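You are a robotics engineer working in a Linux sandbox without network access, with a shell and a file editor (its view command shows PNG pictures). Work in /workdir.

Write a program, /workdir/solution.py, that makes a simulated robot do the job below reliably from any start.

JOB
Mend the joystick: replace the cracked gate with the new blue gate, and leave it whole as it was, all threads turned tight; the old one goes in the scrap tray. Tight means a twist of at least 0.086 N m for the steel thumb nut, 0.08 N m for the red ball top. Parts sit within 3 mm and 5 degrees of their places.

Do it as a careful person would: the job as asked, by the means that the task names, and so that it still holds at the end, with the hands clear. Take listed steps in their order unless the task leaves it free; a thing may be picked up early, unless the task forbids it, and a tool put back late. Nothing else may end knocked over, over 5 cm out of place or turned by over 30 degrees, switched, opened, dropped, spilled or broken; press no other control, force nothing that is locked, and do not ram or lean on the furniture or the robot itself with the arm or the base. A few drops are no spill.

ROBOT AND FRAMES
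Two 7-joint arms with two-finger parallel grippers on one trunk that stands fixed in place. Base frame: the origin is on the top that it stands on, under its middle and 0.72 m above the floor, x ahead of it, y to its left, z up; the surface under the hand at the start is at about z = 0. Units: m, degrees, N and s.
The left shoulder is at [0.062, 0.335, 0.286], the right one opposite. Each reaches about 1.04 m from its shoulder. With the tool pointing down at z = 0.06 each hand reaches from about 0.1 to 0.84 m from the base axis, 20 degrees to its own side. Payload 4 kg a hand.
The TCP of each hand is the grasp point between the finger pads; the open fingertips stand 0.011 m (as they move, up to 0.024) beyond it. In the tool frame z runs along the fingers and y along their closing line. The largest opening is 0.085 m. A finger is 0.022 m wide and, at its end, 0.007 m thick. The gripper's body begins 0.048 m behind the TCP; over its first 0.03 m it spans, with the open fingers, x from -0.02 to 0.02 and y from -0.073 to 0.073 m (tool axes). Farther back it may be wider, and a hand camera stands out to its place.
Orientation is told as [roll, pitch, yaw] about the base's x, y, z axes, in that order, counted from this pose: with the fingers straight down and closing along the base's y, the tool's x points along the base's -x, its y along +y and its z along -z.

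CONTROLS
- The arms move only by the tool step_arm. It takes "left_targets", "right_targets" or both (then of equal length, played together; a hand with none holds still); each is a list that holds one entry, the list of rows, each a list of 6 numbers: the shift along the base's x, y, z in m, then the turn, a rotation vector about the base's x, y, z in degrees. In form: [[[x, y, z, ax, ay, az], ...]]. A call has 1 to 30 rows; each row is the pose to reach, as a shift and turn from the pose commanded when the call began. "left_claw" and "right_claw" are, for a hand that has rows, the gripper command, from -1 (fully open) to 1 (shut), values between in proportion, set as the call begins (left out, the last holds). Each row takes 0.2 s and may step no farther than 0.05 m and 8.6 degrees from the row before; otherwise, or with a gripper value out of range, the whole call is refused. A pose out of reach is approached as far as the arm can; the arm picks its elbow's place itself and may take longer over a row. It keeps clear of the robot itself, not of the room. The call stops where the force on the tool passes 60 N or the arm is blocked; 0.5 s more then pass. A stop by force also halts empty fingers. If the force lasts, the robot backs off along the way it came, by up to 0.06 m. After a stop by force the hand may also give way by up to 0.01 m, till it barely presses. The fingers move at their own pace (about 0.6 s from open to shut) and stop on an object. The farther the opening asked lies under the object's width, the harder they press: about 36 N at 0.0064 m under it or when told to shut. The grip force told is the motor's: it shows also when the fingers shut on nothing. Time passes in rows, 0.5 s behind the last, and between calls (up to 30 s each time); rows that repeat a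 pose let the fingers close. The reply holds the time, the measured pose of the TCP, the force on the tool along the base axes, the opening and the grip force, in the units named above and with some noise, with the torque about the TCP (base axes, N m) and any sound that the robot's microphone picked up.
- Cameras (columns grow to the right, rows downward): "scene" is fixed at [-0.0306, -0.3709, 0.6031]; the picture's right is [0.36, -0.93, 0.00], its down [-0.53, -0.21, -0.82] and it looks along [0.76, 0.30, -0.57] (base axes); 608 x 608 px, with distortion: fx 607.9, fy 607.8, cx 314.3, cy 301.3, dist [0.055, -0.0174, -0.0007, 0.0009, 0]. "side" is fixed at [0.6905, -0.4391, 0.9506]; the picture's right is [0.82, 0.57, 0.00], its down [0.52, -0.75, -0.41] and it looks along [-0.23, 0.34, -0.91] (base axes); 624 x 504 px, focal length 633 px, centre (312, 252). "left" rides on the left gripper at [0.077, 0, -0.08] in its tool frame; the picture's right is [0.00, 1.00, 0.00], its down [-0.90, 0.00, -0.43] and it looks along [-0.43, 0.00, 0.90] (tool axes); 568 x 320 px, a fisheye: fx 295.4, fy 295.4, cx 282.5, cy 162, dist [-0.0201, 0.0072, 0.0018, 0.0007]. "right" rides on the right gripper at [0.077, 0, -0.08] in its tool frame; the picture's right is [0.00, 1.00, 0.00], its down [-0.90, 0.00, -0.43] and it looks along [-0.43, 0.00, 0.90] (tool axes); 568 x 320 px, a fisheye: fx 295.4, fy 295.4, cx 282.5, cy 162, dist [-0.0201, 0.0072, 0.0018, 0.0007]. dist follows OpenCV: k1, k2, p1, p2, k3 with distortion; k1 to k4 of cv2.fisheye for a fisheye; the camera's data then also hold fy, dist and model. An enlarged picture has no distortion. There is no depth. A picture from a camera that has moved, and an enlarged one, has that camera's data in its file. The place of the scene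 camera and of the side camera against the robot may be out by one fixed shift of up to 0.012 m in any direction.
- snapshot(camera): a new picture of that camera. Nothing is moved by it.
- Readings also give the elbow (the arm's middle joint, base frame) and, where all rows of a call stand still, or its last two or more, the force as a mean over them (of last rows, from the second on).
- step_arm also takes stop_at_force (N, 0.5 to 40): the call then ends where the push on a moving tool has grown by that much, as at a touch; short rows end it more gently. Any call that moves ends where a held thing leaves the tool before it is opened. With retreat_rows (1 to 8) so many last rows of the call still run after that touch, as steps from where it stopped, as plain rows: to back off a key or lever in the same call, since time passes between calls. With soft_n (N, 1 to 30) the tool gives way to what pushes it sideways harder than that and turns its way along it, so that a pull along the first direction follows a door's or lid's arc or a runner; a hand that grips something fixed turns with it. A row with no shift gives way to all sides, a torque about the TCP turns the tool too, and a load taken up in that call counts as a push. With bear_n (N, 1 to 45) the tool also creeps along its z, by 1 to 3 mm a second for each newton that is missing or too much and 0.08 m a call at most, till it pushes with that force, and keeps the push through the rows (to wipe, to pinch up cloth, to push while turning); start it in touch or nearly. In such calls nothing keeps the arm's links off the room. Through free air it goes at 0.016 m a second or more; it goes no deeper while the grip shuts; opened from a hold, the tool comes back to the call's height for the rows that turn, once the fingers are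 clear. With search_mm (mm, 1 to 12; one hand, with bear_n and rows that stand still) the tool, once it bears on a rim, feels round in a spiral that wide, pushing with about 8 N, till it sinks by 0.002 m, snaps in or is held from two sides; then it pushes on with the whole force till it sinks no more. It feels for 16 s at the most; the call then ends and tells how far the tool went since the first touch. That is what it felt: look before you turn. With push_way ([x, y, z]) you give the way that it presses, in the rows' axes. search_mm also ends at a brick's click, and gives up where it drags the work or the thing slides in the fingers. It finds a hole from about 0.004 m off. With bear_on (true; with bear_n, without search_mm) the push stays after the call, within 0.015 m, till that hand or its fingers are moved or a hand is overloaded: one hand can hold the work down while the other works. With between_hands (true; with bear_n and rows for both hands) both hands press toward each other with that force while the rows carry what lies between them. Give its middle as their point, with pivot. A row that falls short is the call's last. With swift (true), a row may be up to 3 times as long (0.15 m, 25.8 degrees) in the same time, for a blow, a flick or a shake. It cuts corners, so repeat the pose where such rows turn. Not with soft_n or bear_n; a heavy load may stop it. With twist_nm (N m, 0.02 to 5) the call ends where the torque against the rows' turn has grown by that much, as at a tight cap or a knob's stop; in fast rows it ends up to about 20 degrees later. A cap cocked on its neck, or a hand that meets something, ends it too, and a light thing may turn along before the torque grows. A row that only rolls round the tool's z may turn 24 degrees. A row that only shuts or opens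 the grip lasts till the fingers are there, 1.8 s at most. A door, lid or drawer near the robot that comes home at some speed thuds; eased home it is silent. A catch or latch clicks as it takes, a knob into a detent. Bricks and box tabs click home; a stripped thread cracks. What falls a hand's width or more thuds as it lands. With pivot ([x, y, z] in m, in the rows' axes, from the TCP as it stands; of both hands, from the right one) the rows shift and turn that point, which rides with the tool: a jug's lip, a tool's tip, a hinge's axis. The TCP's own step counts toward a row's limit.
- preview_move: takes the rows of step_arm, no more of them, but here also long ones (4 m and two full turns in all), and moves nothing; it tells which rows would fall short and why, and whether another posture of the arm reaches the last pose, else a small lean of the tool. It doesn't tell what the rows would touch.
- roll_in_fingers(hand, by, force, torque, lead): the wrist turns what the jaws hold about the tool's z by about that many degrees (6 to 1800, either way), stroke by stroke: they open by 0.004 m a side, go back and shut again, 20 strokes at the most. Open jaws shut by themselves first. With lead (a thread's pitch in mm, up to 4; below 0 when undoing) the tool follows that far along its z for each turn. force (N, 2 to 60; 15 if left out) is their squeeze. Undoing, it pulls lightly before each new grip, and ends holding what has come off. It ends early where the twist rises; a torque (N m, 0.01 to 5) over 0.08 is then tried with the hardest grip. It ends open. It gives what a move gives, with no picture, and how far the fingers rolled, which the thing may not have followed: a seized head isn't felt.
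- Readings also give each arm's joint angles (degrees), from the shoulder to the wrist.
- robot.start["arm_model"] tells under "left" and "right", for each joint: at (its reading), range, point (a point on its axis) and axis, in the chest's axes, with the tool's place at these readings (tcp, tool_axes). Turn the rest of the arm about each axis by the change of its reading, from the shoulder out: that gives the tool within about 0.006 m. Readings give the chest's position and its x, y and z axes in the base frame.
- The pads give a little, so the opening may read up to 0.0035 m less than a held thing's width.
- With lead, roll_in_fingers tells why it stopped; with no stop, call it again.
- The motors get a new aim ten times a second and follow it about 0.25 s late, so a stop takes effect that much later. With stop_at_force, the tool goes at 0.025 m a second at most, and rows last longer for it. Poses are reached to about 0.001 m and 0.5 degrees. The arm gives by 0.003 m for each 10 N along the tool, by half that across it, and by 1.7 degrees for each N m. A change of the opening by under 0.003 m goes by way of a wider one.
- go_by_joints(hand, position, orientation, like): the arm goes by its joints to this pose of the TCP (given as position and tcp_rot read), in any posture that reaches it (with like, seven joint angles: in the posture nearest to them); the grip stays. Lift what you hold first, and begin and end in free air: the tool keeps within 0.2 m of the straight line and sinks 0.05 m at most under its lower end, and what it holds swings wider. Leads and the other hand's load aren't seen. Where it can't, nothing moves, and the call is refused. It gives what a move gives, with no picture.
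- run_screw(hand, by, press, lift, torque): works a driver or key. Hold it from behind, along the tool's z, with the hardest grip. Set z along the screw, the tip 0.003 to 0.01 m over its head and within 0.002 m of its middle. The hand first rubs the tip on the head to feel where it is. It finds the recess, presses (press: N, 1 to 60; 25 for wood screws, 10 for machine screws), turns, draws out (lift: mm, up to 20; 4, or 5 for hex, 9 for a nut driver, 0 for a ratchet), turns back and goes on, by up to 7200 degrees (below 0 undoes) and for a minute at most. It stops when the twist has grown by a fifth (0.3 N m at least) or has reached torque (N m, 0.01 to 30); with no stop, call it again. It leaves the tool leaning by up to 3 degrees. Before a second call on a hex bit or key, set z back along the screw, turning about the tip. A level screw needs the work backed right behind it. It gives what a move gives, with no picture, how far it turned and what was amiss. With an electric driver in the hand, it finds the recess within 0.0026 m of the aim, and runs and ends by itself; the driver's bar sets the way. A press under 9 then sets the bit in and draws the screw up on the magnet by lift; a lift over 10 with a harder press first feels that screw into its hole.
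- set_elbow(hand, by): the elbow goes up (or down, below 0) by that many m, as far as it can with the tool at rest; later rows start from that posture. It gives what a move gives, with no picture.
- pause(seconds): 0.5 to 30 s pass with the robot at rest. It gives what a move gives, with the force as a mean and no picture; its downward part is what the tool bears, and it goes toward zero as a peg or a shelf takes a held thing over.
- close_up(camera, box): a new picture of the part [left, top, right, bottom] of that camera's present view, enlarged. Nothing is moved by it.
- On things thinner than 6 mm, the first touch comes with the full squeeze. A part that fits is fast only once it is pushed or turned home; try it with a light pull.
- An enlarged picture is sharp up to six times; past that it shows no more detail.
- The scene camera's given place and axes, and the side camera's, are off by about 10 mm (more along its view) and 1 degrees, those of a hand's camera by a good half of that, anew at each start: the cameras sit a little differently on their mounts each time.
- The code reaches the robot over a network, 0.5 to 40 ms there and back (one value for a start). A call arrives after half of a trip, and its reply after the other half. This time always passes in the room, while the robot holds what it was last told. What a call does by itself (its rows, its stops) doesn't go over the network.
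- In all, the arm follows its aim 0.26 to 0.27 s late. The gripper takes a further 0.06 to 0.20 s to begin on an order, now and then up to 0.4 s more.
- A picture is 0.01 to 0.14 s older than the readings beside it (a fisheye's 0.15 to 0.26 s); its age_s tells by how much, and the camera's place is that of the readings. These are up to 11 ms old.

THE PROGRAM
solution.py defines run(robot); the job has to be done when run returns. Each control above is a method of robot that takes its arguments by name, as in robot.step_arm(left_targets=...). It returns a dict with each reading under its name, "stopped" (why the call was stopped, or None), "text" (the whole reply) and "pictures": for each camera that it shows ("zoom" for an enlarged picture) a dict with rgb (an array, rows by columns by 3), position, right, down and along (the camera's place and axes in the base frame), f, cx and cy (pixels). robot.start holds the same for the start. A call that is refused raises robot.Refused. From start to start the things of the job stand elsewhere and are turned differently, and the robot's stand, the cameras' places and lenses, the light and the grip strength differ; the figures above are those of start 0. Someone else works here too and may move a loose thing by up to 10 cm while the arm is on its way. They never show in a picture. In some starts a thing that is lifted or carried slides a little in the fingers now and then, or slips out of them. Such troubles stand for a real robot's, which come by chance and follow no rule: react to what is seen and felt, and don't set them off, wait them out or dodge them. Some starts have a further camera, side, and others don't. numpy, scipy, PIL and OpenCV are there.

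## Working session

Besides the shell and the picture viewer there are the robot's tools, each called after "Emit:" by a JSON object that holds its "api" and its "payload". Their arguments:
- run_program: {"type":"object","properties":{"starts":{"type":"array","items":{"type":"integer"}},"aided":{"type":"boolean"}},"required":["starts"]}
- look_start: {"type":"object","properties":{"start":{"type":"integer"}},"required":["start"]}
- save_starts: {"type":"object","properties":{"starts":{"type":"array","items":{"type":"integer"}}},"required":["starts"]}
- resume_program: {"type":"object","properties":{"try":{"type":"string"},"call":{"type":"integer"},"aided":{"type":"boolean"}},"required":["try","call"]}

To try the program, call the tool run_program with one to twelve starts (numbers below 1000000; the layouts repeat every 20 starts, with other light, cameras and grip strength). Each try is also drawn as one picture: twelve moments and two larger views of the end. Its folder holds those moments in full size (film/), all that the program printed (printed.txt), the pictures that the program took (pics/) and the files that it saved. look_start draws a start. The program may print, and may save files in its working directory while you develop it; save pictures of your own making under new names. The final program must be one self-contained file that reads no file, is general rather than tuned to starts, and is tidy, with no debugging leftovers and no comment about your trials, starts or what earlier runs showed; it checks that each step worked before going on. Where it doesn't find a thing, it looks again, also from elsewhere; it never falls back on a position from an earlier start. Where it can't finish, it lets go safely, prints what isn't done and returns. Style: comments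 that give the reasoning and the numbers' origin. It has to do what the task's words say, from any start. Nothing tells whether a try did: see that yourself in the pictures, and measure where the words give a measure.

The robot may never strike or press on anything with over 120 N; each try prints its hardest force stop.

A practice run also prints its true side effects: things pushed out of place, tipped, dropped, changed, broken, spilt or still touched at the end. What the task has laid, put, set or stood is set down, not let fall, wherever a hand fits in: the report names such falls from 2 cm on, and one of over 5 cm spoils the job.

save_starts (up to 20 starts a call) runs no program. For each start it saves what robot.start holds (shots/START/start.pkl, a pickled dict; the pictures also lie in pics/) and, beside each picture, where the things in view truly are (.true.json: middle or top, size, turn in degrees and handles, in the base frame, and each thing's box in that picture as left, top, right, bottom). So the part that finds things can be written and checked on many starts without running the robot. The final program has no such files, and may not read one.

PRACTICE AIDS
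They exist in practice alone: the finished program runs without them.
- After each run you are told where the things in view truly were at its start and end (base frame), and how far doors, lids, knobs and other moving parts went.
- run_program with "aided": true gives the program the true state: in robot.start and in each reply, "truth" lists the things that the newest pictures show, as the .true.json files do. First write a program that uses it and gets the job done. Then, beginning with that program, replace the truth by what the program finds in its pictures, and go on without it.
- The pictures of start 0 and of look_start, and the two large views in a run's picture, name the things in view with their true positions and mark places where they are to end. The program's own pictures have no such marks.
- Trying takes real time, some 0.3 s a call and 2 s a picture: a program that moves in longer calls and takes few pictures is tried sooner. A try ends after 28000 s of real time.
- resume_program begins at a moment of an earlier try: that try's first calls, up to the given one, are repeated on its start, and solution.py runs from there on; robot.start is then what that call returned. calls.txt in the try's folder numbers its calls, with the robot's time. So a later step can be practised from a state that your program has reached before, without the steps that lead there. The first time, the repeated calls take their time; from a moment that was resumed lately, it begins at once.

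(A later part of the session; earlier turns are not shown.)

```bash
cd /workdir && sed -n 400,730p dev/job.py
```

```text
        arm.move(poses[1][0], width=SPANNER_WIDTH, rest=1, stop_at_force=10)
        for pose in poses[2:]:
            if not arm.move(*pose, step=0.0008, stop_at_force=10):
                break
        arm.fingers(FULL_OPENING)
        return True

    def drag(self, part):
        """Press on a part with shut fingertips, and slide it to where there is room to grip it.

        On a plate they would skid, so they lean and hook their corner 4 mm deep into its hole.
        A steep plate is drawn over by its upper edge instead, to fall flat."""
        top, shifts = part.at + part.rot.apply(part.middle) + part.middle, self.ways_out(part)
        leans = 0, 20, 30, 45
        if not part.round and part.slant > 35:
            points = part.at + part.rot.apply(part.shape)
            top = points[points[:, 2] > points[:, 2].max() - 0.008].mean(axis=0)
            shifts = [0.07 * unit(part.rot.apply(up(1)) * [1, 1, 0])]
        elif not part.round:
            top, leans = top - up(0.004), (30, 45, -25)
        # A part that lies on the buttons is never pressed on.
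        if part.distance(place(self.case, BUTTONS)).min() < BUTTON_RADIUS and top[2] > CASE_Z:
            shifts = []
        stances = [(outward_yaw(top) + turn, lean, 0)
                   for lean in leans for turn in (0, 45, -45, 90, -90, 135, -135)]
        for shift, angles in ((shift, angles) for shift in shifts for angles in stances):
            tcp = tcp_for_tips(top, angles, 0)
            if all(self.hand_fits(part, tcp + share * shift, angles, 0) for share in (0, 0.5, 1)):
                log("DRAG", part.name, shift, np.round(angles))  #DEV
                part.astray = True
                self.travel(tcp, angles, 0)
                self.arm.feel_to(tcp - up(0.004), force=3)
                rows = [[*shift * share, 0, 0, 0] for share in np.linspace(0, 1, 30)]
                self.arm.play(rows, bear_n=6, push_way=[0, 0, -1])
                return
        part.failed_grips.clear()
        raise Unfinished(f"there is no way to get at the {part.name}")

    def find(self, part):
        """See to it that a part is on its seat, or stands upright where the fingers can take it.

        A fallen part is pinched as it lies and stood aside, which takes two goes from upside down."""
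        if part.on_stack and not part.astray:
            return
        for attempt in range(12):
            if part.astray or not self.locate(part):
                self.locate_fallen(part)
            part.on_stack = self.is_seated(part)
            if part.on_stack or self.is_scrapped(part) or self.usual_grips(part):
                part.astray = False
                return
            if attempt < 3 and self.swivel(part):
                continue
            if pinch := self.open_pinch(part):
                log("PINCH", part.name, np.round(pinch[0] * 1000, 1), np.round(pinch[1]), round(pinch[2]), pinch[3])  #DEV
                self.grip(part, *pinch)
                self.put_aside(part)
                part.astray = True
            else:
                self.drag(part)
        raise Unfinished(f"the {part.name} could not be stood upright")

    def take(self, part):
        """Get hold of a part that has been found, and free it from its thread."""
        log("== take", part.name)  #DEV
        if part.on_stack:
            self.check_case(part)
        if part.on_stack and part.pitch:
            self.unscrew(part)
            self.measure_grasp()
        else:
            grip = part.grip_from_above(part.yaw - 90) if part.on_stack else self.usual_grips(part)[0]
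            self.grip(part, *grip)
            self.measure_grasp(resting=True)
        part.on_stack = False

    # ----------------------------------------------------------------------- threads

    def stroke_ends(self, part):
        """The yaws between which the wrist can turn there: the clockwise end first."""
        middle = outward_yaw(place(self.case, part.seat))
        return middle - 160, middle + 160

    def regrip(self, part, turns_out, yaw):
        """Let go of a part that is so many turns off its seat, turn back, and hold it again."""
        at = place(self.case, part.seat) + up(part.pitch * np.clip(turns_out, 0, THREAD_TURNS))
        self.held = None
        self.arm.move(at + up(part.hold + tip_length(part.width)), width=part.width + 0.009, rest=2)
        self.arm.note_landing()
        self.arm.roll(self.arm.yaw - yaw)
        self.clasp(part, part.width)
        self.grasp[:3] = 0, 0, at[2] - self.arm.position[2]

    def is_held_by_thread(self):
        """A light pull; the arm gives 1.2 mm before it feels 4 N."""
        return not self.arm.feel_to(self.arm.aim + up(0.006), step=0.001)

    def unscrew(self, part):
        begin, end = self.stroke_ends(part)
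        self.arm.roll(self.arm.yaw - begin)
        self.grip(part, *part.grip_from_above(self.arm.yaw))
        turns = 0.0
        for _ in range(THREAD_TURNS + 5):
            turns -= self.arm.roll(self.arm.yaw - end) / 360
            if not self.is_held_by_thread() and self.arm.feel_to(self.arm.aim + up(0.008), 6):
                log("UNSCREWED", round(turns, 2))  #DEV
                return
            self.regrip(part, turns, begin)
        raise Unfinished(f"the {part.name} does not come off its thread")

    def tighten(self, part):
        """Turn on in small steps, and return the twist that the part withstood. It is read right
        after each step, while the hand still turns; at rest it ebbs away.

        The ball runs up against a hard stop, so it goes by single degrees. The nut's twist grows
        over some 35 degrees, and a weak grip cams over its corners, one every 45 degrees."""
        step, count = (1.0, 30) if part is self.ball else (3.0, 45)
        twists = []
        for _ in range(count):
            self.arm.roll(step)
            twists.append(self.arm.read("ft_torque")[2])
            twist = np.mean(sorted(twists)[-3:])
            if twist >= TWIST_GOAL or twists[-1] >= 1.5 * TWIST_GOAL:
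                break
        return twist

    def screw_home(self, part):
        arm = self.arm
        end, begin = self.stroke_ends(part)
        turns = arm.roll(arm.yaw - end, bear_n=3, twist_nm=0.07) / 360
        if not self.is_held_by_thread():
            raise Unfinished(f"the {part.name} did not catch its thread")
        part.on_stack, twists = True, []
        for _ in range(THREAD_TURNS + 6):
            self.regrip(part, THREAD_TURNS - turns, begin)
            # A fast stroke ends 20 degrees late, which is too late for the ball's hard stop.
            pace = 8 if part is self.ball and turns > THREAD_TURNS - 2 else 23
            turns += arm.roll(arm.yaw - end, pace, twist_nm=0.07) / 360
            if arm.reply["stopped"]:
                self.regrip(part, THREAD_TURNS - turns, begin)
                twists.append(self.tighten(part))
                log("TIGHT", part.name, round(turns, 2), twists)  #DEV
                if twists[-1] >= TWIST_PROOF or len(twists) == 4:
                    break
        # Where it stopped at another count of turns, it must at least be seen on its seat.
        if not (twists and abs(turns - THREAD_TURNS) < 0.3
                or self.measure_grasp() and abs(self.held_at[2] - part.seat[2]) < 0.0025):
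            raise Unfinished(f"the {part.name} did not run down to its seat")
        if max(twists, default=0) < TWIST_PROOF:
            self.doubts.append(f"the {part.name} was not felt to be tight")

    # ----------------------------------------------------------------------- putting together

    def settle(self, goal, yaw):
        """Bring the part within 0.35 mm of the line through the goal, and within 0.4 degrees.

        Each move lands with a scatter of its own, but the readings are exact and a creep keeps
        the line. So the hand bobs by 2 mm until a landing is good."""
        arm = self.arm
        yaw, lean, _ = self.level_attitude(yaw)
        for attempt in range(16):
            askew = not self.held.round and abs(wrap(arm.read("tcp_rot")[2] - yaw)) > 0.4
            if askew:
                arm.aim_rot = arm.rot
            elif level_distance(self.held_at, goal) < 0.00035:
                break
            tcp = goal - arm.rot.apply(self.grasp[:3]) + up(0.002 * (attempt % 2 == 0))
            arm.move(tcp, (wrist_yaw(yaw, tcp), lean) if askew else None, rest=2)
            arm.note_landing()
        log("SETTLED", attempt, np.round((self.held_at - goal) * 1000, 2))  #DEV

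    def slide_on(self, part):
        """Creep down with 3 N until the part is as low as it goes. Where it sticks on a tip or a
        shoulder, feel round in a spiral of 2 mm, lightly enough to leave the case standing."""
        arm, spirals = self.arm, 0
        press = dict(bear_n=3, push_way=[0, 0, -1])
        while True:
            before = self.held_at[2]
            # With 3 N it creeps about 1 mm a row.
            arm.play(np.zeros((int(np.clip((before - part.drop_height) * 1000 + 3, 5, 30)), 6)), **press)
            log("CREEP", round(self.held_at[2] * 1000, 1))  #DEV
            if self.held_at[2] < part.drop_height + 0.001:
                return
            if before - self.held_at[2] > 0.001:
                continue
            # It may be home after all, having slid down in the fingers. Pictures tell that to 2 mm,
            # and the least that any tip holds a part up by is the ball's 3 mm.
            self.measure_grasp()
            if self.held_at[2] < part.drop_height + 0.0023:
                return
            if spirals == 3:
                if part.pitch and self.held_at[2] < part.entry + 0.002:
                    return  # a turn will show whether it is on its thread
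                raise Unfinished(f"the {part.name} does not slide on")
            spirals += 1
            steps = np.arange(1, 29)
            path = 0.0022 * np.minimum(steps / 22, 1) * np.exp(1j * (0.7 * steps + 2 * spirals))
            arm.play([[p.real, p.imag, 0, 0, 0, 0] for p in (*path, 0j, 0j)], **press)

    # ----------------------------------------------------------------------- the steps

    def remove(self, part):
        """Take a part off the stack and lay it aside."""
        if part.on_stack or part.astray:
            self.find(part)
            self.take(part)
            self.put_aside(part)

    def scrap(self, part):
        """Lay the cracked gate in the tray, and look again until it is seen lying there."""
        for _ in range(3):
            if not self.locate(self.tray):
                raise Unfinished("the scrap tray was not found")
            self.find(part)
            if self.is_scrapped(part):
                return
            self.take(part)
            spot = self.tray.at + up(TRAY_WALL)
            # The tray fits the gate either way round; the camera goes on the side with more room.
            self.set_down(spot, max(self.tray.yaw, self.tray.yaw + 180, key=lambda yaw: min(
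                0.03, self.before_leaflet(spot + attitude(yaw).apply([0, CAMERA_AT[0], 0])))))
        raise Unfinished(f"the {part.name} is not in the tray")

    def fit(self, part):
        """Put a part in its place on the stack, and screw it tight if it has a thread."""
        if not part.astray:  # a fallen one may hide the buttons
            self.check_case(part)
        self.find(part)
        self.take(part)
        log("== fit", part.name)  #DEV
        if part.round and self.level_attitude(0)[1]:
            raise Unfinished(f"the {part.name} is not held upright")
        goal = place(self.case, [*part.seat[:2], part.entry + 0.006])
        self.carry(*self.hand_pose(goal, self.case[2]))
        if not self.case_has_stayed():
            self.check_case(part)
            goal = place(self.case, [*part.seat[:2], part.entry + 0.006])
        if not self.measure_grasp():
            raise Unfinished(f"the {part.name} sits askew in the fingers")
        tcp, angles = self.hand_pose(goal, self.case[2])
        self.arm.move([*tcp[:2], self.arm.aim[2]], (wrist_yaw(angles[0], tcp), *angles[1:]))
        if not self.arm.feel_to(tcp):
            raise Unfinished(f"the {part.name} met something over its place")
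        self.arm.note_landing()
        self.settle(goal, self.case[2])
        self.slide_on(part)
        # Only round its studs or its shaft can a part be this low and still in line.
        if level_distance(self.held_at, goal) > 0.003 or self.held_at[2] < part.seat[2] - 0.004:
            raise Unfinished(f"the {part.name} went beside its place")
        if part.pitch:
            self.screw_home(part)
        self.release()
        part.on_stack, part.astray = True, False
        self.set_case(self.case)

    # ----------------------------------------------------------------------- the whole of it

    def get_clear(self):
        """After a failed step, go up: with the part if it comes freely, else without it."""
        with suppress(Unfinished):
            if self.held and self.arm.load and self.rise():
                return
        self.release()
        self.rise()

    def recover(self, part):
        """Get the hand free and empty. A part that is set down and gripped anew sits squarely again."""
        self.get_clear()
        with suppress(Unfinished):  # a knock may have moved the case, or a fallen plate hide it
            self.check_case(part)
        if self.held and self.arm.load:
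            self.measure_grasp()
            self.put_aside(self.held)
        elif self.held:
            self.release()

    def persist(self, step, part):
        """Do a step; after a failure, start it afresh from wherever things then are."""
        for failures in range(8):
            try:
                if failures:
                    self.recover(part)
                    # If it goes wrong again, the part may not lie as it is thought to.
                    part.astray |= failures > 1
                return step(part)
            except (Unfinished, self.robot.Refused) as trouble:
                log("!! TROUBLE", part.name, trouble)  #DEV
                print(f"Trouble with the {part.name}: {trouble}.")
        raise Unfinished(f"gave up on the {part.name}")

    def steps(self):
        """Last down is first up, so no part lies in the way of the fingers for another."""
        stack = [self.cover, *self.nuts[::-1], self.sleeve, self.ball]
        return [*((f"take off the {part.name}", self.remove, part) for part in stack[::-1]),
                ("lay the cracked gate in the scrap tray", self.scrap, self.old_gate),
                *((f"fit the {part.name}", self.fit, part) for part in (self.new_gate, *stack)),
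                ("check the scrap tray", self.scrap, self.old_gate)]

    def withdraw(self):
        """Set down whatever is still held, and leave the hand high over the work."""
        for _ in range(3):
            with suppress(Unfinished, self.robot.Refused):
                if self.held:
                    self.recover(self.held)
                return self.travel(HOME, HOME_ANGLES)


def run(robot):
    # The left hand starts over the leaflet, where the right one's wrist would meet it.
    left = Arm(robot, "left")
    for stop in ([*left.aim[:2], 0.4], [0.36, 0.3, 0.42]):
        with suppress(Unfinished):  # with a joint at its end, it gets as near as it can
            left.move(stop)
    job = Job(robot)
    to_do = job.steps()
    try:
        job.calibrate()
        job.take_stock()
        while to_do:
            job.persist(*to_do[0][1:])
            to_do.pop(0)
    except (Unfinished, robot.Refused) as trouble:
        print(f"Stopped: {trouble}. Not done: {'; '.join(name for name, *_ in to_do)}.")
    job.withdraw()
    for doubt in job.doubts:
        print(f"Not sure: {doubt}.")
    if not to_do and not job.doubts:
        print("The joystick is mended.")
```

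```bash
cd /workdir && cat dev/things.py
```

```text
# --------------------------------------------------------------------------- loose things

def circle(radius):
    return RING[:, :2] * radius


def oblong(width, length, corner=0.002):
    """Points along a rectangle's sides, short of its rounded corners."""
    corners = np.array([[-1, -1], [1, -1], [1, 1], [-1, 1]]) * [width / 2, length / 2]
    return np.concatenate([np.linspace(a + unit(b - a) * corner, b - unit(b - a) * corner, 24)
                           for a, b in zip(corners, np.roll(corners, -1, axis=0))])


def apart(xy, middle, size):
    """How far points are from a rectangle, or from a disc if it is as wide as long; below 0 within."""
    x, y = abs(xy[0] - middle[0]), abs(xy[1] - middle[1])
    if size[0] == size[1]:
        return np.hypot(x, y) - size[0] / 2
    return np.maximum(x - size[0] / 2, y - size[1] / 2)


def at_height(outline, z):
    return np.insert(outline, 2, z, axis=1)


def directions(count):
    """So many unit vectors, spread evenly by the golden angle."""
    z, turn = np.linspace(1, -1, count), np.arange(count) * np.pi * (3 - np.sqrt(5))
    return np.column_stack([np.sqrt(1 - z * z) * np.cos(turn), np.sqrt(1 - z * z) * np.sin(turn), z])


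def slant_of(rot):
    return np.degrees(np.arccos(np.clip(rot.apply(up(1))[2], -1, 1)))


def standing_along(axis):
    """The least turn that points a thing's own z this way."""
    return Rot.from_rotvec(unit(np.cross(up(1), axis) + [1e-9, 0, 0]) * np.arccos(np.clip(axis[2], -1, 1)))


class Thing:
    """A box, or a cylinder if it is as wide as long. Its origin is the middle of its underside.

    Each edge is (outline, low, high, side): a wall between two heights, facing out (1) or into
    a hole (-1). A thing with a tint is seen by that colour, and must show it. It counts as found
    where the share `needs` of its edges is seen; the rest may be hidden, or lost in shadow."""

    slack = 0.0015  # how far its edges may lie off their outlines

    def __init__(self, name, size, edges=(), tint=None, needs=0.55):
        self.name, self.size, self.edges = name, np.array(size), edges
        self.tint, self.needs = tint, needs
        self.round = bool(size[0] == size[1])
        self.level_within = 15 if self.round else 5  # pictures tell a small thing's slant less well
        self.at, self.yaw, self.rot = None, 0.0, attitude(0)

    def lay(self, at, yaw, rot=None):
        self.at, self.yaw, self.rot = np.array(at, float), yaw, attitude(yaw) if rot is None else rot
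        return self

    def nearest_yaw(self, yaw):
        """Pictures don't tell a plate's ends apart, or how a round thing is turned."""
        return self.yaw + (0 if self.round else wrap(yaw - self.yaw, 180))

    @property
    def pose(self):
        return np.array([*self.at[:2], self.yaw])

    @property
    def slant(self):
        return slant_of(self.rot)

    @property
    def upright(self):
        return self.slant < self.level_within

    def distance(self, points):
        return apart(local(self.pose, points), (0, 0), self.size)

    def curves(self, view, at, rot):
        """Where its edges show: of a wall that faces the camera the foot, else the top."""
        eye, curves = rot.inv().apply(view.eye - at)[:2], []
        for outline, low, high, side in self.edges:
            facing = side * np.sum((eye - outline) * outward(outline), axis=1) > 0
            curves.append(view.project(at + rot.apply(at_height(outline, np.where(facing, low, high)))))
        return curves

    def fit(self, view, posed, guesses, spread, reach):
        """Fit its edges, from the guess that lies best on the picture's; posed(x) gives its place
        and turn for the parameters x. Returns these and the share of the edges that agree."""
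        images = [view.rgb if self.tint is None else side * self.tint(view.rgb)
                  for *_, side in self.edges]
        scale = view.pixels_per_metre(posed(guesses[0])[0])

        def draw(x):
            return list(zip(images, self.curves(view, *posed(x))))

        def support(x):
            steep = np.concatenate([edge_offsets(*curve, 1)[2] for curve in draw(x)]).clip(0)
            return np.mean(steep / (steep + 4))

        reaches = [max(reach * scale * share, 1.5) for share in (1, 0.7, 0.4, 0.2)]
        return fit_outline(draw, max(guesses, key=support), spread, reaches, max(0.7, scale * self.slack))

    def has_its_colour(self, view, at, rot):
        if self.tint is None:
            return True
        rings = [at_height(share * self.edges[0][0], self.size[2] / 2) for share in (0.85, 0.96)]
        tints = self.tint(view.sample(np.array([at + rot.apply(ring) for ring in rings])))
        return np.median(tints, axis=1).max() > 35  # the board's wood has up to 30

    def candidates(self, view, around, half, z, count):
        """Level poses at a height where the directions of the picture's edges best match its own."""
        cell = float(np.clip(self.size[1] / 60, 0.001, 0.004))
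        points = grid(around, half, z + self.edges[0][2], cell)
        image = view.sample(points)
        field = edge_field(image if self.tint is None else self.tint(image)[..., None])
        outlines = [edge[0] for edge in self.edges if edge[2] == self.edges[0][2]]
        marks = np.concatenate(outlines) @ [1, 1j] / cell
        normals = np.concatenate([outward(outline) for outline in outlines]) @ [1, 1j]
        radius = int(np.abs(marks).max()) + 2
        turns, scores = [0] if self.round else np.arange(-90, 90, 2.0), []
        for turn in turns:
            spin = np.exp(1j * np.radians(turn))
            stamp = np.zeros((2 * radius + 1,) * 2, complex)
            spots = np.round(marks * spin) + radius * (1 + 1j)
            np.add.at(stamp, (spots.imag.astype(int), spots.real.astype(int)), (normals * spin) ** 2)
            scores.append(sum(cv2.filter2D(part(field).astype(np.float32), -1, part(stamp),
                                           borderType=cv2.BORDER_CONSTANT)
                              for part in (np.real, np.imag)) / len(marks))
        best, turn_at = np.max(scores, axis=0), np.argmax(scores, axis=0)
        peaks = np.argwhere((best == maximum_filter(best, 9)) & (best > 0.15))
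        peaks = sorted(map(tuple, peaks), key=lambda peak: -best[peak])[:count]
        return [(points[peak], turns[turn_at[peak]]) for peak in peaks]

    def search(self, view, around, half, levels, floor):
        """Where it may stand upright in this picture, the likeliest first: (share, place, yaw) each.

        It is sought at each of the levels; floor(point) tells how high it would really rest."""
        def posed(x):
            return x[:3], attitude(x[3]) * Rot.from_rotvec([*x[4:], 0], degrees=True)

        found, reach = [], float(np.clip(self.size[1] / 25, 0.0015, 0.006))
        for level in levels:
            for point, yaw in self.candidates(view, around, half, level, 5):
                z, sight = floor(point), point - view.eye
                guess = np.array([*(point + sight * (z - level) / sight[2])[:2], z, yaw, 0, 0])
                x, share = self.fit(view, posed, [guess], [reach, reach, 2e-5, 3, 0.01, 0.01], reach)
                if share < self.needs and not self.round:
                    # It may lie a little aslant, across a rail or the board's edge.
                    x, share = self.fit(view, posed, [guess], [reach, reach, 0.002, 3, 2, 2], reach)
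                    share -= 0.05
                if self.has_its_colour(view, x[:3], attitude(x[3])):
                    found.append((share, x[:3], x[3]))
        return sorted(found, key=lambda sighting: -sighting[0])


class Part(Thing):
    """A part of the stack. Its solid is a list of (width, length, low, high); the fingers hold the
    first of these, with their tips `hold` over the part's underside: as deep as what it rests on
    allows. Its seat is in the case's frame, and its entry is the height of the tip that it must
    go over."""

    slack = 0.0004

    def __init__(self, name, solid, edges, seat, entry, hold, pitch=0.0, **looks):
        super().__init__(name, np.max(solid, axis=0)[[0, 1, 3]], edges, **looks)
        self.solid, self.seat, self.entry = solid, np.array(seat), entry
        self.width, self.hold, self.pitch = solid[0][0], hold, pitch
        self.middle = up(self.size[2] / 2)
        self.shape = np.concatenate([at_height(share * self.outline(width, length), z)  # points all over it
                                     for width, length, *heights in solid
                                     for z in heights for share in (0.35, 0.7, 1)])
        self.on_stack = True
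        self.astray = False  # it may have got away, and lie anyhow
        self.failed_grips = []  # the hand's poses at which it was not got hold of

    @property
    def drop_height(self):
        """How high its underside is when it has slid on as far as it goes without turning."""
        return self.seat[2] + THREAD_TURNS * self.pitch

    @property
    def finger_room(self):
        """Its floor space with the open fingers round it, up to the case's height."""
        return np.array([self.width + 0.044, max(self.size[1], 0.04)])

    def levelled(self, middle, rot):
        """Its place and attitude, given its middle's. What is seen nearly level is exactly so."""
        if slant_of(rot) < self.level_within:
            rot = attitude(angles_of(rot)[0])
        return middle - rot.apply(self.middle), rot

    def lay_as_seen(self, _views, at, rot, floor):
        """Note a pose from the pictures. The height of its floor is known better than they tell."""
        self.lay(at, self.nearest_yaw(angles_of(rot)[0]), rot)
        if self.upright and abs(at[2] - floor) < 0.003:
            self.lay([*at[:2], floor], self.yaw)

    def grip_from_above(self, yaw, lean=0.0):
        """The usual grip, where it stands upright: tcp, angles, its tilt in the hand, and width."""
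        angles = yaw, lean, 0.0
        return tcp_for_tips(self.at + up(self.hold), angles, self.width), angles, lean, self.width

    def outline(self, width, length):
        return circle(width / 2)[::2] if self.round else oblong(width, length)

    def attitudes(self):
        """The ways it may lie, near enough to each other for its edges to match to 2 mm."""
        if self.round:
            return [standing_along(axis) for axis in directions(240)]
        slants = [standing_along(axis) for axis in directions(280) if axis[2] > 0.45]
        return [slant * attitude(yaw) for slant in slants for yaw in range(0, 180, 4)]

    def turn_between(self, first, second):
        """By how much two of its attitudes look different."""
        turn = first.inv() * second
        if self.round:
            return slant_of(turn)
        return np.degrees(min(turn.magnitude(), (turn * attitude(180)).magnitude()))

    def showing_edges(self, sight):
        """The edges that show from a direction: points (from its middle), ways, and their say."""
        across = unit(np.cross(sight, up(1)))
        rings = [(outline[::3], z) for outline, *_, side in self.edges if side < 0
                 for z in (0, self.size[2])]
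        flanks, stripes = [], []
        for width, length, low, high in self.solid:
            # A knurl stands 0.5 mm out from the faces, and shows as a band of stripes from the side.
            knurled = bool(self.pitch and low > 0)
            outline = self.outline(width - 0.001 * knurled, length)
            rings += [(outline if self.round else outline[1::3], z) for z in (low, high)]
            if self.round:
                flanks += [side * width / 2 * across + up(z) for side in (-1, 1)
                           for z in np.arange(low + 0.001, high, 0.0015)]
            if knurled and abs(sight[2]) < 0.75:
                stripes += [attitude(turn).apply(width / 2 * np.cross(up(1), across)) + up(z)
                            for turn in range(-54, 55, 12) for z in np.linspace(low, high, 7)[1::2]]
        points = np.vstack([at_height(*ring) for ring in rings] + flanks + stripes)
        ways = np.vstack([np.cross(at_height(outward(ring), 0), up(1)) for ring, _ in rings]
                         + [up(1)] * len(flanks + stripes))
        says = np.where(np.arange(len(points)) < len(points) - len(stripes), 1, 2.5)
        # An edge is hidden where its line of sight enters the solid, and useless if seen end on.
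        x, y, z = np.moveaxis(points[:, None] + np.outer(np.arange(0.001, 0.03, 0.001), sight), 2, 0)
        shows = np.linalg.norm(np.cross(ways, sight), axis=1) > 0.4
        for width, length, low, high in self.solid:
            within = apart((x, y), (0, 0), (width, length)) < -0.0002
            shows &= ~(within & (z > low + 2e-5) & (z < high - 2e-5)).any(axis=1)
        return points[shows] - self.middle, ways[shows], says[shows]


class Ball(Part):
    """A sphere with a flat, 3 mm deep, round its bore. Its outline is the same in any attitude."""

    slack = 0.0008  # its glossy rim mirrors what is round it

    def __init__(self):
        solid = [(0.035, 0.035, 0.013, 0.016), (0.03, 0.03, 0.0055, 0.0235), (0.0196, 0.0196, 0, 0.032)]
        super().__init__("ball top", solid, [(circle(BALL_RADIUS), 0.0145, 0.0145, 1)], (0, 0, 0.083),
                         SHAFT_TOP_Z, 0.0047, pitch=0.001, tint=redness)
        self.middle = up(0.0145)

    def curves(self, view, at, rot):
        return [view.project(view.ball_outline(at + rot.apply(self.middle), BALL_RADIUS - 0.0003))]

    def attitudes(self):
        return [attitude(0)]

    def showing_edges(self, sight):
        ring = standing_along(sight).apply(RING)
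        return ring * BALL_RADIUS, np.cross(ring, sight), 1

    def bore(self, views, centre):
        """The direction in which its bore shows, as a dark spot 6 mm wide; or None."""
        ways = directions(1500)
        rings = np.array([standing_along(way).apply(RING[::6]) for way in ways])
        darkness, seen = np.zeros((2, len(ways)))
        for view in views:
            inner, outer = (view.sample(centre + self.middle[2] * ways[:, None] + radius * rings)[..., 0]
                            for radius in (0.0015, 0.0048))
            facing = ways @ unit(view.eye - centre) > 0.4
            darkness += facing * (1 - inner.max(axis=1) / (np.percentile(outer, 25, axis=1) + 1))
            seen += facing
        darkness /= np.maximum(seen, 1)
        log("BORE", round(darkness.max(), 2), np.round(ways[darkness.argmax()], 2))  #DEV
        return ways[darkness.argmax()] if darkness.max() > 0.2 else None

    def lay_as_seen(self, views, at, rot, floor):
        """It is upright on the shaft, or if it sits low, on its flat: its centre then shows 16 mm over
        the floor, else 18. With its bore hidden, it is taken to lie as it was set down, or else on
        its side: standing it up from there turns it, and may bring the bore to light."""
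        centre = at + rot.apply(self.middle)
        stands = floor == self.drop_height or centre[2] < floor + 0.017
        bore = up(-1) if stands else self.bore(views, centre)
        if bore is None:
            bore = attitude(self.yaw + 60).apply([1, 0, 0]) if self.upright else self.rot.apply(up(-1))
        super().lay_as_seen(views, *self.levelled(centre, standing_along(-bore)), floor)


def plate(name, size, hole, seat_z, hold, tint=None):
    # The bevel takes 0.2 mm off each side. Only in the clear plate do the stud holes show well.
    edges = [(oblong(size[0] - 0.0004, size[1] - 0.0004), 0, size[2], 1), (circle(hole), 0, size[2], -1)]
    if tint is None:
        edges += [(circle(0.0033)[::2] + stud, 0, size[2], -1) for stud in STUDS]
    return Part(name, [(*size[:2], 0, size[2])], edges, (0, 0, seat_z), STUD_TOP_Z, hold, tint=tint)


def gate(name, tint):
    return plate(name, (0.054, 0.1, 0.01), 0.0105, WELL_Z, 0.0018, tint)


def gate_cover():
    return plate("gate cover", (0.058, 0.106, 0.006), 0.0097, 0.047, 0.001)


def thumb_nut(name, stud):
    solid = [(0.0197, 0.0197, 0.003, 0.012), (0.013, 0.013, 0, 0.003)]
    edges = [(circle(0.00925), 0.012, 0.012, 1), (circle(BORE_RADIUS), 0.012, 0.012, -1)]
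    return Part(name, solid, edges, (*stud, 0.053), STUD_TOP_Z, 0.0026, pitch=0.0008, needs=0.8)


def dust_sleeve():
    solid = [(0.0152, 0.0152, 0.003, 0.028), (0.032, 0.032, 0, 0.003)]
    edges = [(circle(0.0075), 0.028, 0.028, 1), (circle(0.005), 0.028, 0.028, -1),
             (circle(0.016), 0, 0.002, 1)]
    return Part("dust sleeve", solid, edges, (0, 0, 0.053), SHAFT_TOP_Z, 0.0105)


def scrap_tray():
    return Thing("scrap tray", (0.1, 0.14, 0.025), [(oblong(0.098, 0.137, 0.01), 0.005, 0.025, 1)],
                 tint=redness, needs=0.7)


def repair_board():
    return Thing("board", (0.6, 0.3, BOARD_Z), [(oblong(0.6, 0.3, 0.01), 0, BOARD_Z, 1)], needs=0.68)
```

```bash
cd /workdir && cat dev/fallen.py; cat dev/e8.py dev/dbg.py dev/sum.sh dev/lg.sh
```

```text
# --------------------------------------------------------------------------- fallen parts

def changes(then, now, known):
    """The places on the table, apart from known things, that differ between two like pictures."""
    points = grid(*WORK_AREA, 0.015, 0.002)
    images = np.array([view.sample(points) for view in (then, now)])
    counts = np.all([*images.any(axis=3), *(thing.distance(points) > 0.008 for thing in known)], axis=0)
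    first, second = gaussian_filter(np.log(images + 30), 1, axes=(1, 2))
    second -= np.median(second - first, axis=(0, 1))  # the exposure may differ
    # The hand never stands quite the same, so a colour is only new if it wasn't within 4 mm.
    near = np.ones((5, 5), np.uint8)
    excess = np.max([second - cv2.dilate(first, near), cv2.erode(first, near) - second], axis=(0, 3))
    excess = gaussian_filter(excess.clip(0) * cv2.erode(counts.astype(np.uint8), near), 4)
    log("CHANGES", [(np.round(p[:2] * 1000).tolist(), round(float(e), 2)) for p, e in zip(*(a[(excess == maximum_filter(excess, 31)) & (excess > 0.04)] for a in (points, excess)))])  #DEV
    # The faintest parts, a nut and the clear cover, change the brightness by a fifth.
    return points[(excess == maximum_filter(excess, 31)) & (excess > 0.1)]


def nearness(points, sought):
    """A fit counts 2 per cent less for each centimetre that it lies from where it was sought."""
    return 1 - 2 * level_distance(points, sought)


def edge_weights(along, says):
    """For edges that run along these complex directions: what to multiply an edge field by to get
    their agreement with it. Each direction gets the same say, or any straight lines would fit."""
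    doubled = -(along / abs(along)) ** 2
    first = np.atleast_2d(doubled)[0]
    weights = says / np.outer(first, first.conj()).real.clip(0).sum(axis=1)
    return doubled.conj() * weights / weights.sum()


def cast(points, eye):
    """Where the lines of sight to these points meet the level plane through the origin, as x + iy."""
    return (eye + (points - eye) * eye[2] / (eye[2] - points[:, 2:])) @ [1, 1j, 0]


def edge_stamp(part, rot, eye, cell):
    """The part's edges as seen from an eye, on 128 by 128 cells of the level through its middle."""
    points, ways, says = part.showing_edges(rot.inv().apply(unit(eye)))
    spots, ahead = (cast(rot.apply(p), eye) for p in (points, points + 0.0001 * ways))
    stamp, cells = np.zeros((128, 128), np.complex64), np.round(spots / cell)
    # Of two attitudes that fit alike, the one that explains more edges is the likelier.
    np.add.at(stamp, (cells.imag.astype(int) % 128, cells.real.astype(int) % 128),
              edge_weights(ahead - spots, says).conj() * len(spots) ** 0.3)
    return stamp


def distinct_poses(part, found, bench, slack):
    """Of entries (score, middle, attitude), the 20 best that differ and in which it could rest."""
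    kept = []
    for _, middle, rot in sorted(found, key=lambda entry: -entry[0]):
        rivals = [other for at, other in kept if level_distance(at, middle) < 0.012]
        if (len(rivals) < 8 and all(part.turn_between(other, rot) > 26 for other in rivals)
                and bench.could_rest(part, middle - rot.apply(part.middle), rot, slack)):
            kept.append((middle, rot))
            if len(kept) == 20:
                break
    return kept


def rough_poses(part, views, around, bench):
    """Middles and attitudes that fit several views best, within 128 cells round a point.

    The views are laid onto one level plane after another; at the part's own height they agree.
    A knurl's stripes only show at 0.5 mm, so for round parts a cell is the mean of 2 by 2."""
    cell, split = (0.001, 2) if part.round else (0.002, 1)
    levels, finer = (np.array([grid(around, [64 * cell - step / 2] * 2, z, step)
                               for z in np.arange(0.008, 0.11, 4 * cell)]) for step in (cell, cell / split))
    fields = np.array([[gaussian_filter(edge_field(view.sample(points)), split - 1) for view in views]
                       for points in finer], np.complex64)
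    fields = fields.reshape(len(levels), -1, 128, split, 128, split).mean(axis=(3, 5))
    # The case's many straight edges can outshine a plate that lies askew on it. So a plate is
    # sought a second time, without the edges that run within 7 degrees of the case's.
    askew = abs(np.sin(np.angle(fields) - 2 * np.radians(bench.case[2]))) > 0.25
    searches = [(fft2(field), []) for field in ([fields] if part.round else [fields, fields * askew])]
    likely = bench.could_hold(part, levels) * nearness(levels, around)
    ground = np.percentile(bench.relief(levels[0, 44:84, 44:84], 0, part), 25)
    for rot in part.attitudes():
        middle = [*around, ground - rot.apply(part.shape - part.middle)[:, 2].min()]
        stamps = fft2([edge_stamp(part, rot, view.eye - middle, cell) for view in views]).conj()
        for spectra, found in searches:
            scores = ifft2((spectra * stamps).sum(axis=1)).real * likely
            for _ in range(3):
                level, row, column = np.unravel_index(scores.argmax(), scores.shape)
                found.append((scores[level, row, column], levels[level, row, column], rot))
                scores[:, max(row - 10, 0):row + 10, max(column - 10, 0):column + 10] = 0
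    return [pose for _, found in searches for pose in distinct_poses(part, found, bench, 6 * cell)]


def refine_pose(part, views, fields, middle, rot):
    """Improve a pose by the cross-entropy method: try 150 near it, and go on from the best 15.
    Returns its rank, its agreement with the views' edges (up to 1), its middle and its attitude."""
    spread = np.array([0.0012, 0.0012, 0.002, 8, 8, 8] if part.round else [0.002, 0.002, 0.004, 5, 5, 2])
    random, scatter = np.random.default_rng(0), np.diag(spread ** 2)
    for _ in range(12):
        trials = random.multivariate_normal(np.zeros(6), scatter, 150)
        turns = (Rot.from_rotvec(trials[:, 3:], degrees=True) * rot).inv().as_matrix()
        scores, count = 0, 0
        for view, field in zip(views, fields):
            points, ways, says = part.showing_edges(rot.inv().apply(unit(view.eye - middle)))
            pixels, ahead = (view.project(middle + trials[:, None, :3] + p @ turns)
                             for p in (points, points + 0.0001 * ways))
            seen = cv2.remap(field, pixels.astype(np.float32), None, cv2.INTER_LINEAR) @ [1, 1j]
            scores += (seen * edge_weights((ahead - pixels) @ [1, 1j], says)).real.sum(axis=1) / len(views)
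            count += len(points)
        best = trials[np.argsort(-scores)[:15]]
        scatter = 0.4 * scatter + 0.6 * best.T @ best / len(best)
        step = best.mean(axis=0)
        middle, rot = middle + step[:3], Rot.from_rotvec(step[3:], degrees=True) * rot
    return scores.max() * count ** 0.3, scores.max(), middle, rot


def fallen_poses(part, views, around, bench):
    """How the part may lie near a point, the likeliest first: (agreement, place, attitude) each."""
    fields = [edge_field(1.5 * cv2.GaussianBlur(view.rgb, (0, 0), 0.8)) for view in views]
    fields = [np.dstack([field.real, field.imag]).astype(np.float32) for field in fields]
    starts = rough_poses(part, views, around[:2], bench)
    seat = place(bench.case, [*part.seat[:2], part.drop_height]) + part.middle
    if level_distance(seat, around) < 0.05:
        starts.append((seat, attitude(bench.case[2])))
    fits = sorted((refine_pose(part, views, fields, *pose) for pose in starts),
                  key=lambda fit: -fit[0] * nearness(fit[2], around))
    poses = [(agreement, *part.levelled(middle, rot)) for _, agreement, middle, rot in fits]
    return [pose for pose in poses if any(part.has_its_colour(view, *pose[1:]) for view in views)]


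def pinches_on_plate(part):
    """Square to its sides, anywhere along them, and with the tips flush with its underside."""
    for turn in (-90, 90):
        yaw, slant, bank = angles_of(part.rot * attitude(turn))
        for lean in {np.clip(slant, *LEAN_RANGE), *LEANS}:
            tilt, angles = wrap(lean - slant), (yaw, lean, bank)
            corner = attitude(*angles).apply([-0.011 * np.sign(round(tilt)), 0, tip_length(part.width)])
            for shift, less in itertools.product(np.linspace(-0.036, 0.036, 25), (0, 0.0015)):
                # Tilted a little further than the hand can lean, it is laid down one end first.
                beyond = abs(tilt - np.clip(tilt, *LEAN_RANGE))
                if beyond <= 18:
                    tcp = part.at + part.rot.apply([0, shift, part.hold + less]) + corner
                    cost = 30 * abs(shift) + 300 * less + 0.01 * abs(tilt) + 2 * bool(beyond)
                    yield cost, tcp, angles, tilt, part.width


def pinches_on_round(part, square):
    """With the closing line across its axis, the hand can stand it up by leaning as much as it is
    tilted in the hand. Any other pinch can't, but may get it out of a narrow place."""
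    for yaw, lean in itertools.product(square + np.arange(-180, 180, 7.5), LEANS):
        x, y, z = attitude(-yaw).apply(part.rot.apply(up(1)))
        tilt, angles = wrap(lean - np.degrees(np.arctan2(x, z))), (yaw, lean, 0)
        if abs(y) < 0.15 or isinstance(part, Ball):
            # From beyond its side, the sleeve's flange is in the way to its tube.
            width, _, low, high = max(part.solid) if abs(tilt) > 100 else part.solid[0]
            waist = part.at + part.rot.apply(up(max((low + high) / 2, high - 0.009)))
            cost = 0.05 * max(abs(tilt - np.clip(tilt, *LEAN_RANGE)) - 10, 0) + 3 * abs(y)
        elif lean in (0, 30):
            across = (attitude(-yaw) * part.rot).apply(part.shape - part.middle)[:, 1]
            width = round(2 * abs(across).max(), 3)
            waist, tilt, cost = part.at + part.rot.apply(part.middle), lean, 7 + 100 * width
        else:
            continue
        axes = attitude(*angles).as_matrix()
        for depth, risk in ((0.009, 0), (0.006, 0.3), (0.003, 3)):  # of the tips beyond its waist
            for aside in np.linspace(-0.008, 0.008, 9):
                tcp = waist + axes @ [aside, 0, tip_length(width) - depth]
                yield cost + risk + 200 * abs(aside) + 0.005 * abs(tilt), tcp, angles, tilt, width


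def pinches(part, square):
    """Ways to hold a part as it lies, as (tcp, angles, tilt in the hand, width), the cheapest first.
    The costs favour what stands it upright, then a deep hold near its middle, then little leaning.
    Among the yaws are those square to the case, since only these fit the gaps in its well."""
    ways = pinches_on_round(part, square) if part.round else pinches_on_plate(part)
    return [way[1:] for way in sorted(
        ways, key=lambda way: way[0] + 0.01 * abs(way[2][1]) + 0.001 * abs(wrap(way[2][0] + 90)))]




# ---- experiment: the cover slips over the shaft; pictures are collected, the truth helps to pick it up
def true_pose(job,part,views,name):
    t=[t for t in job.robot.snapshot(camera='right')['truth'] if t['name']==name][0]
    fields=[edge_field(1.5*cv2.GaussianBlur(v.rgb,(0,0),0.8)) for v in views]; fields=[np.dstack([f.real,f.imag]).astype(np.float32) for f in fields]
    fits=[]
    for a in np.radians(np.arange(0,360,20 if t['tilt']>20 else 90)):
        r=Rot.from_rotvec([t['tilt']*np.cos(a),t['tilt']*np.sin(a),0],degrees=True); x=r.apply([1,0,0])
        r=attitude(t['yaw']-np.degrees(np.arctan2(x[1],x[0])))*r
        if t['tilt']>90: r=r*attitude(0,180)
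        fits.append(refine_pose(part,views,fields,np.array(t['centre']),r))
    _,s,m,r=max(fits,key=lambda f:f[0]-200*np.linalg.norm(f[2]-t['centre']))
    log('TRUEPOSE',t['centre'],t['yaw'],t['tilt'],'fit %.2f'%s,np.round(m*1000,1),'t%.0f'%slant_of(r),'case',np.round(local(job.case,m)*1000))
    _pickle.dump(dict(n=_n[0],t=t,m=m,r=r.as_quat(),point=part.at.copy(),name=part.name),open('fall%03d.pk'%_n[0],'wb'))
    return part.levelled(m,r)
def run(robot):
    left = Arm(robot, "left")
    for stop in ([*left.aim[:2], 0.4], [0.36, 0.3, 0.42]):
        with suppress(Unfinished): left.move(stop)
    job=Job(robot); job.calibrate(); job.take_stock(); arm=job.arm
    rng=np.random.default_rng(int(abs(job.mount[0])*1e9)); part=job.cover
    for _,step,p in job.steps()[:4]: job.persist(step,p)
    def locate_fallen(p):
        t=[t for t in robot.snapshot(camera='right')['truth'] if t['name']=='clear gate cover']
        pt=np.array([*p.at[:2],0.04])
        if job.fresh: list(job.close_views(pt,3))
        views=list(job.close_views(pt,3,0.06,30)); at,rot=true_pose(job,p,views,'clear gate cover'); job.fresh=0
        p.lay_as_seen(views,at,rot,job.floor(p,at))
    job.locate_fallen=locate_fallen; job.fresh=0
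    def drop(p):
        job.find(p); job.take(p)
        off=rng.uniform(0.002,0.022)*np.exp(1j*rng.uniform(0,6.28))
        job.carry(*job.hand_pose(place(job.case,[off.real,off.imag,0.07]),job.case[2]+rng.uniform(-90,10)))
        log('INJECT',np.round(local(job.case,job.held_at)*1000)); job.release(); arm.wait(); arm.wait(); job.fresh=1; job.rise()
    def tries(step):
        for k in range(3):
            try:
                if k: job.recover(part)
                return step(part)
            except Unfinished as e: log('!! TROUBLE',e); print(e)
        raise Unfinished('gave up')
    try:
        tries(job.remove); job.find(part)
        good=[s for s in (attitude(a).apply([0.02,0,0]) for a in rng.permutation(12)*30) if job.board.distance(part.at+s)<-0.02 and job.has_room_at(part,part.at+s)]
        for s in good[:1]+[-s for s in good[:1]]:
            job.ways_out=lambda p:[s]; a=part.at.copy(); job.drag(part); part.astray=False; job.locate(part); print('drag',np.round(s*1000),np.round((part.at-a)*1000),round(part.yaw))
        job.__dict__.pop('ways_out',0)
        for i in range(4): tries(drop)
        tries(job.find); print('OK')
    except Unfinished as e: print('FAILED',e)
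    job.withdraw()
import pickle as _pickle, time as _time
_log=open('log.txt','w'); _n=[0]
def log(*a): _log.write(' '.join(map(str,a))+'\n'); _log.flush()
def _extra(r):
    return ' | '.join(l for l in r['text'].split('\n') if not l.startswith(('t:','left_','right_','chest','right joints allow','left joints allow'))).replace('(right hand): the force on the tool changed by as much as was asked','FORCE').replace("; the commanded pose now lies on the row's line, as far along as the tool got",'')
_truth={}
def trace(a,rows,width,options):
    r=a.reply; h=a.side
    o={k:v for k,v in options.items() if 'claw' not in k} if isinstance(options,dict) else options
    m='' if rows is None else f"{len(rows)}x{np.round(rows[-1,:3]*1000,1).tolist()}{'/%.0f'%np.linalg.norm(rows[-1,3:]) if rows[-1,3:].any() else ''}"
    log(f"""  t={r['t']:.1f} {m} {'' if width is None else 'w%.1f'%(width*1000)} {o or ''} -> {np.round(a.position*1000,1).tolist()} {r[h+'_tcp_rot']} F={r.get(h+'_mean force',r[h+'_force'])} Tz={r[h+'_ft_torque'][2]} o={r[h+'_opening']*1000:.1f} g={r[h+'_finger_force']} j7={a.read("joint angles")[6]} j{np.round(a.read("joint angles")[[2,4,5]]).astype(int).tolist()}""",_extra(r))
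    seen={}
    for t in r.get('truth',[]):
        if 'centre' not in t or 'shirt' in t['name']: continue
        k=t['name']; seen[k]=seen.get(k,0)+1; k+=str(seen[k]); v=(t['centre'],t.get('yaw'),t.get('tilt'))
        if _truth.get(k)!=v: log('        true',k,*v); _truth[k]=v
def keep(job,reply,box):
    import inspect as _i
    _n[0]+=1; n='p%03d_%s_%s'%(_n[0],_i.stack()[2].function,job.held.name.split()[0] if job.held else '')
    p=dict(reply['pictures']['right' if box is None else 'zoom']); cv2.imwrite(n+'.png',p.pop('rgb')[...,::-1]); arm=job.arm
    p.update(tcp=arm.position,rot=arm.read('tcp_rot'),truth=reply.get('truth'),opening=arm.opening,mount=job.mount,case=job.case,held=job.held and job.held.name,grasp=job.grasp,bench={t.name:(t.at,t.yaw,t.rot.as_quat(),getattr(t,"on_stack",0),getattr(t,"astray",0)) for t in [job.board,job.tray,*job.parts]})
    _pickle.dump(p,open(n+'.pkl','wb')); log('  pic',n)
#!/bin/sh
# sum.sh run-dir : the story of the slips
python3 - "$@" <<'P'
import sys,re
N={'ball':'red ball','dust':'white dust','first':'steel','second':'steel','gate':'clear','cracked':'cracked','blue':'blue'}
for d in sys.argv[1:]:
    print('####',d); L=open(d+'/log.txt').read().split('\n'); T={}; last=None; cur=None; nf=0; pic=''; seen={}
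    for l in L:
        if l.startswith('        true'):
            k=l.split('[')[0].strip()[5:]; T[k]=l.split(k)[1].strip(); seen[k]=1
        if l.startswith('  pic'): pic=l.split()[1][:4]
        if re.match('INJECT|!! TROUBLE|PINCH|DRAG|FALLEN|BORE',l):
            l=l.replace('np.float64','')
            if l.startswith('FALLEN'):
                nf+=1
                if nf>2: continue
                key=N[l.split()[1]]; tr=[v for k,v in T.items() if k.startswith(key)]
                l='   '+pic+' '+re.sub(r' +',' ','|'.join(l.split('|')[:3]))[7:]+'  TRUE '+' '.join(tr)
            else: nf=0
            if l.startswith('!!') and 'injected' in l: continue
            key=re.sub(r'[-0-9. ]','',l)
            print(l[:210])
P
#!/bin/sh
# lg.sh log pattern before after [nth]
n=$(grep -n "$2" $1 | sed -n "${5:-1}p" | cut -d: -f1)
sed -n "$((n-$3)),$((n+$4))p" $1 | sed -E "s/-> \[([^]]*)\]/[\1]/; s/np.float64//g; s/ g=[0-9.]+ j7=[-0-9.]+ j\[[^]]*\]//; s/'push_way': \[0, 0, -1\]//; s/'stop_at_force'/sf/; s/ Tz=[-0-9.]+//; s/\(right hand\)//; s/; the commanded pose is now the measured one//" | cut -c1-${W:-190}
```

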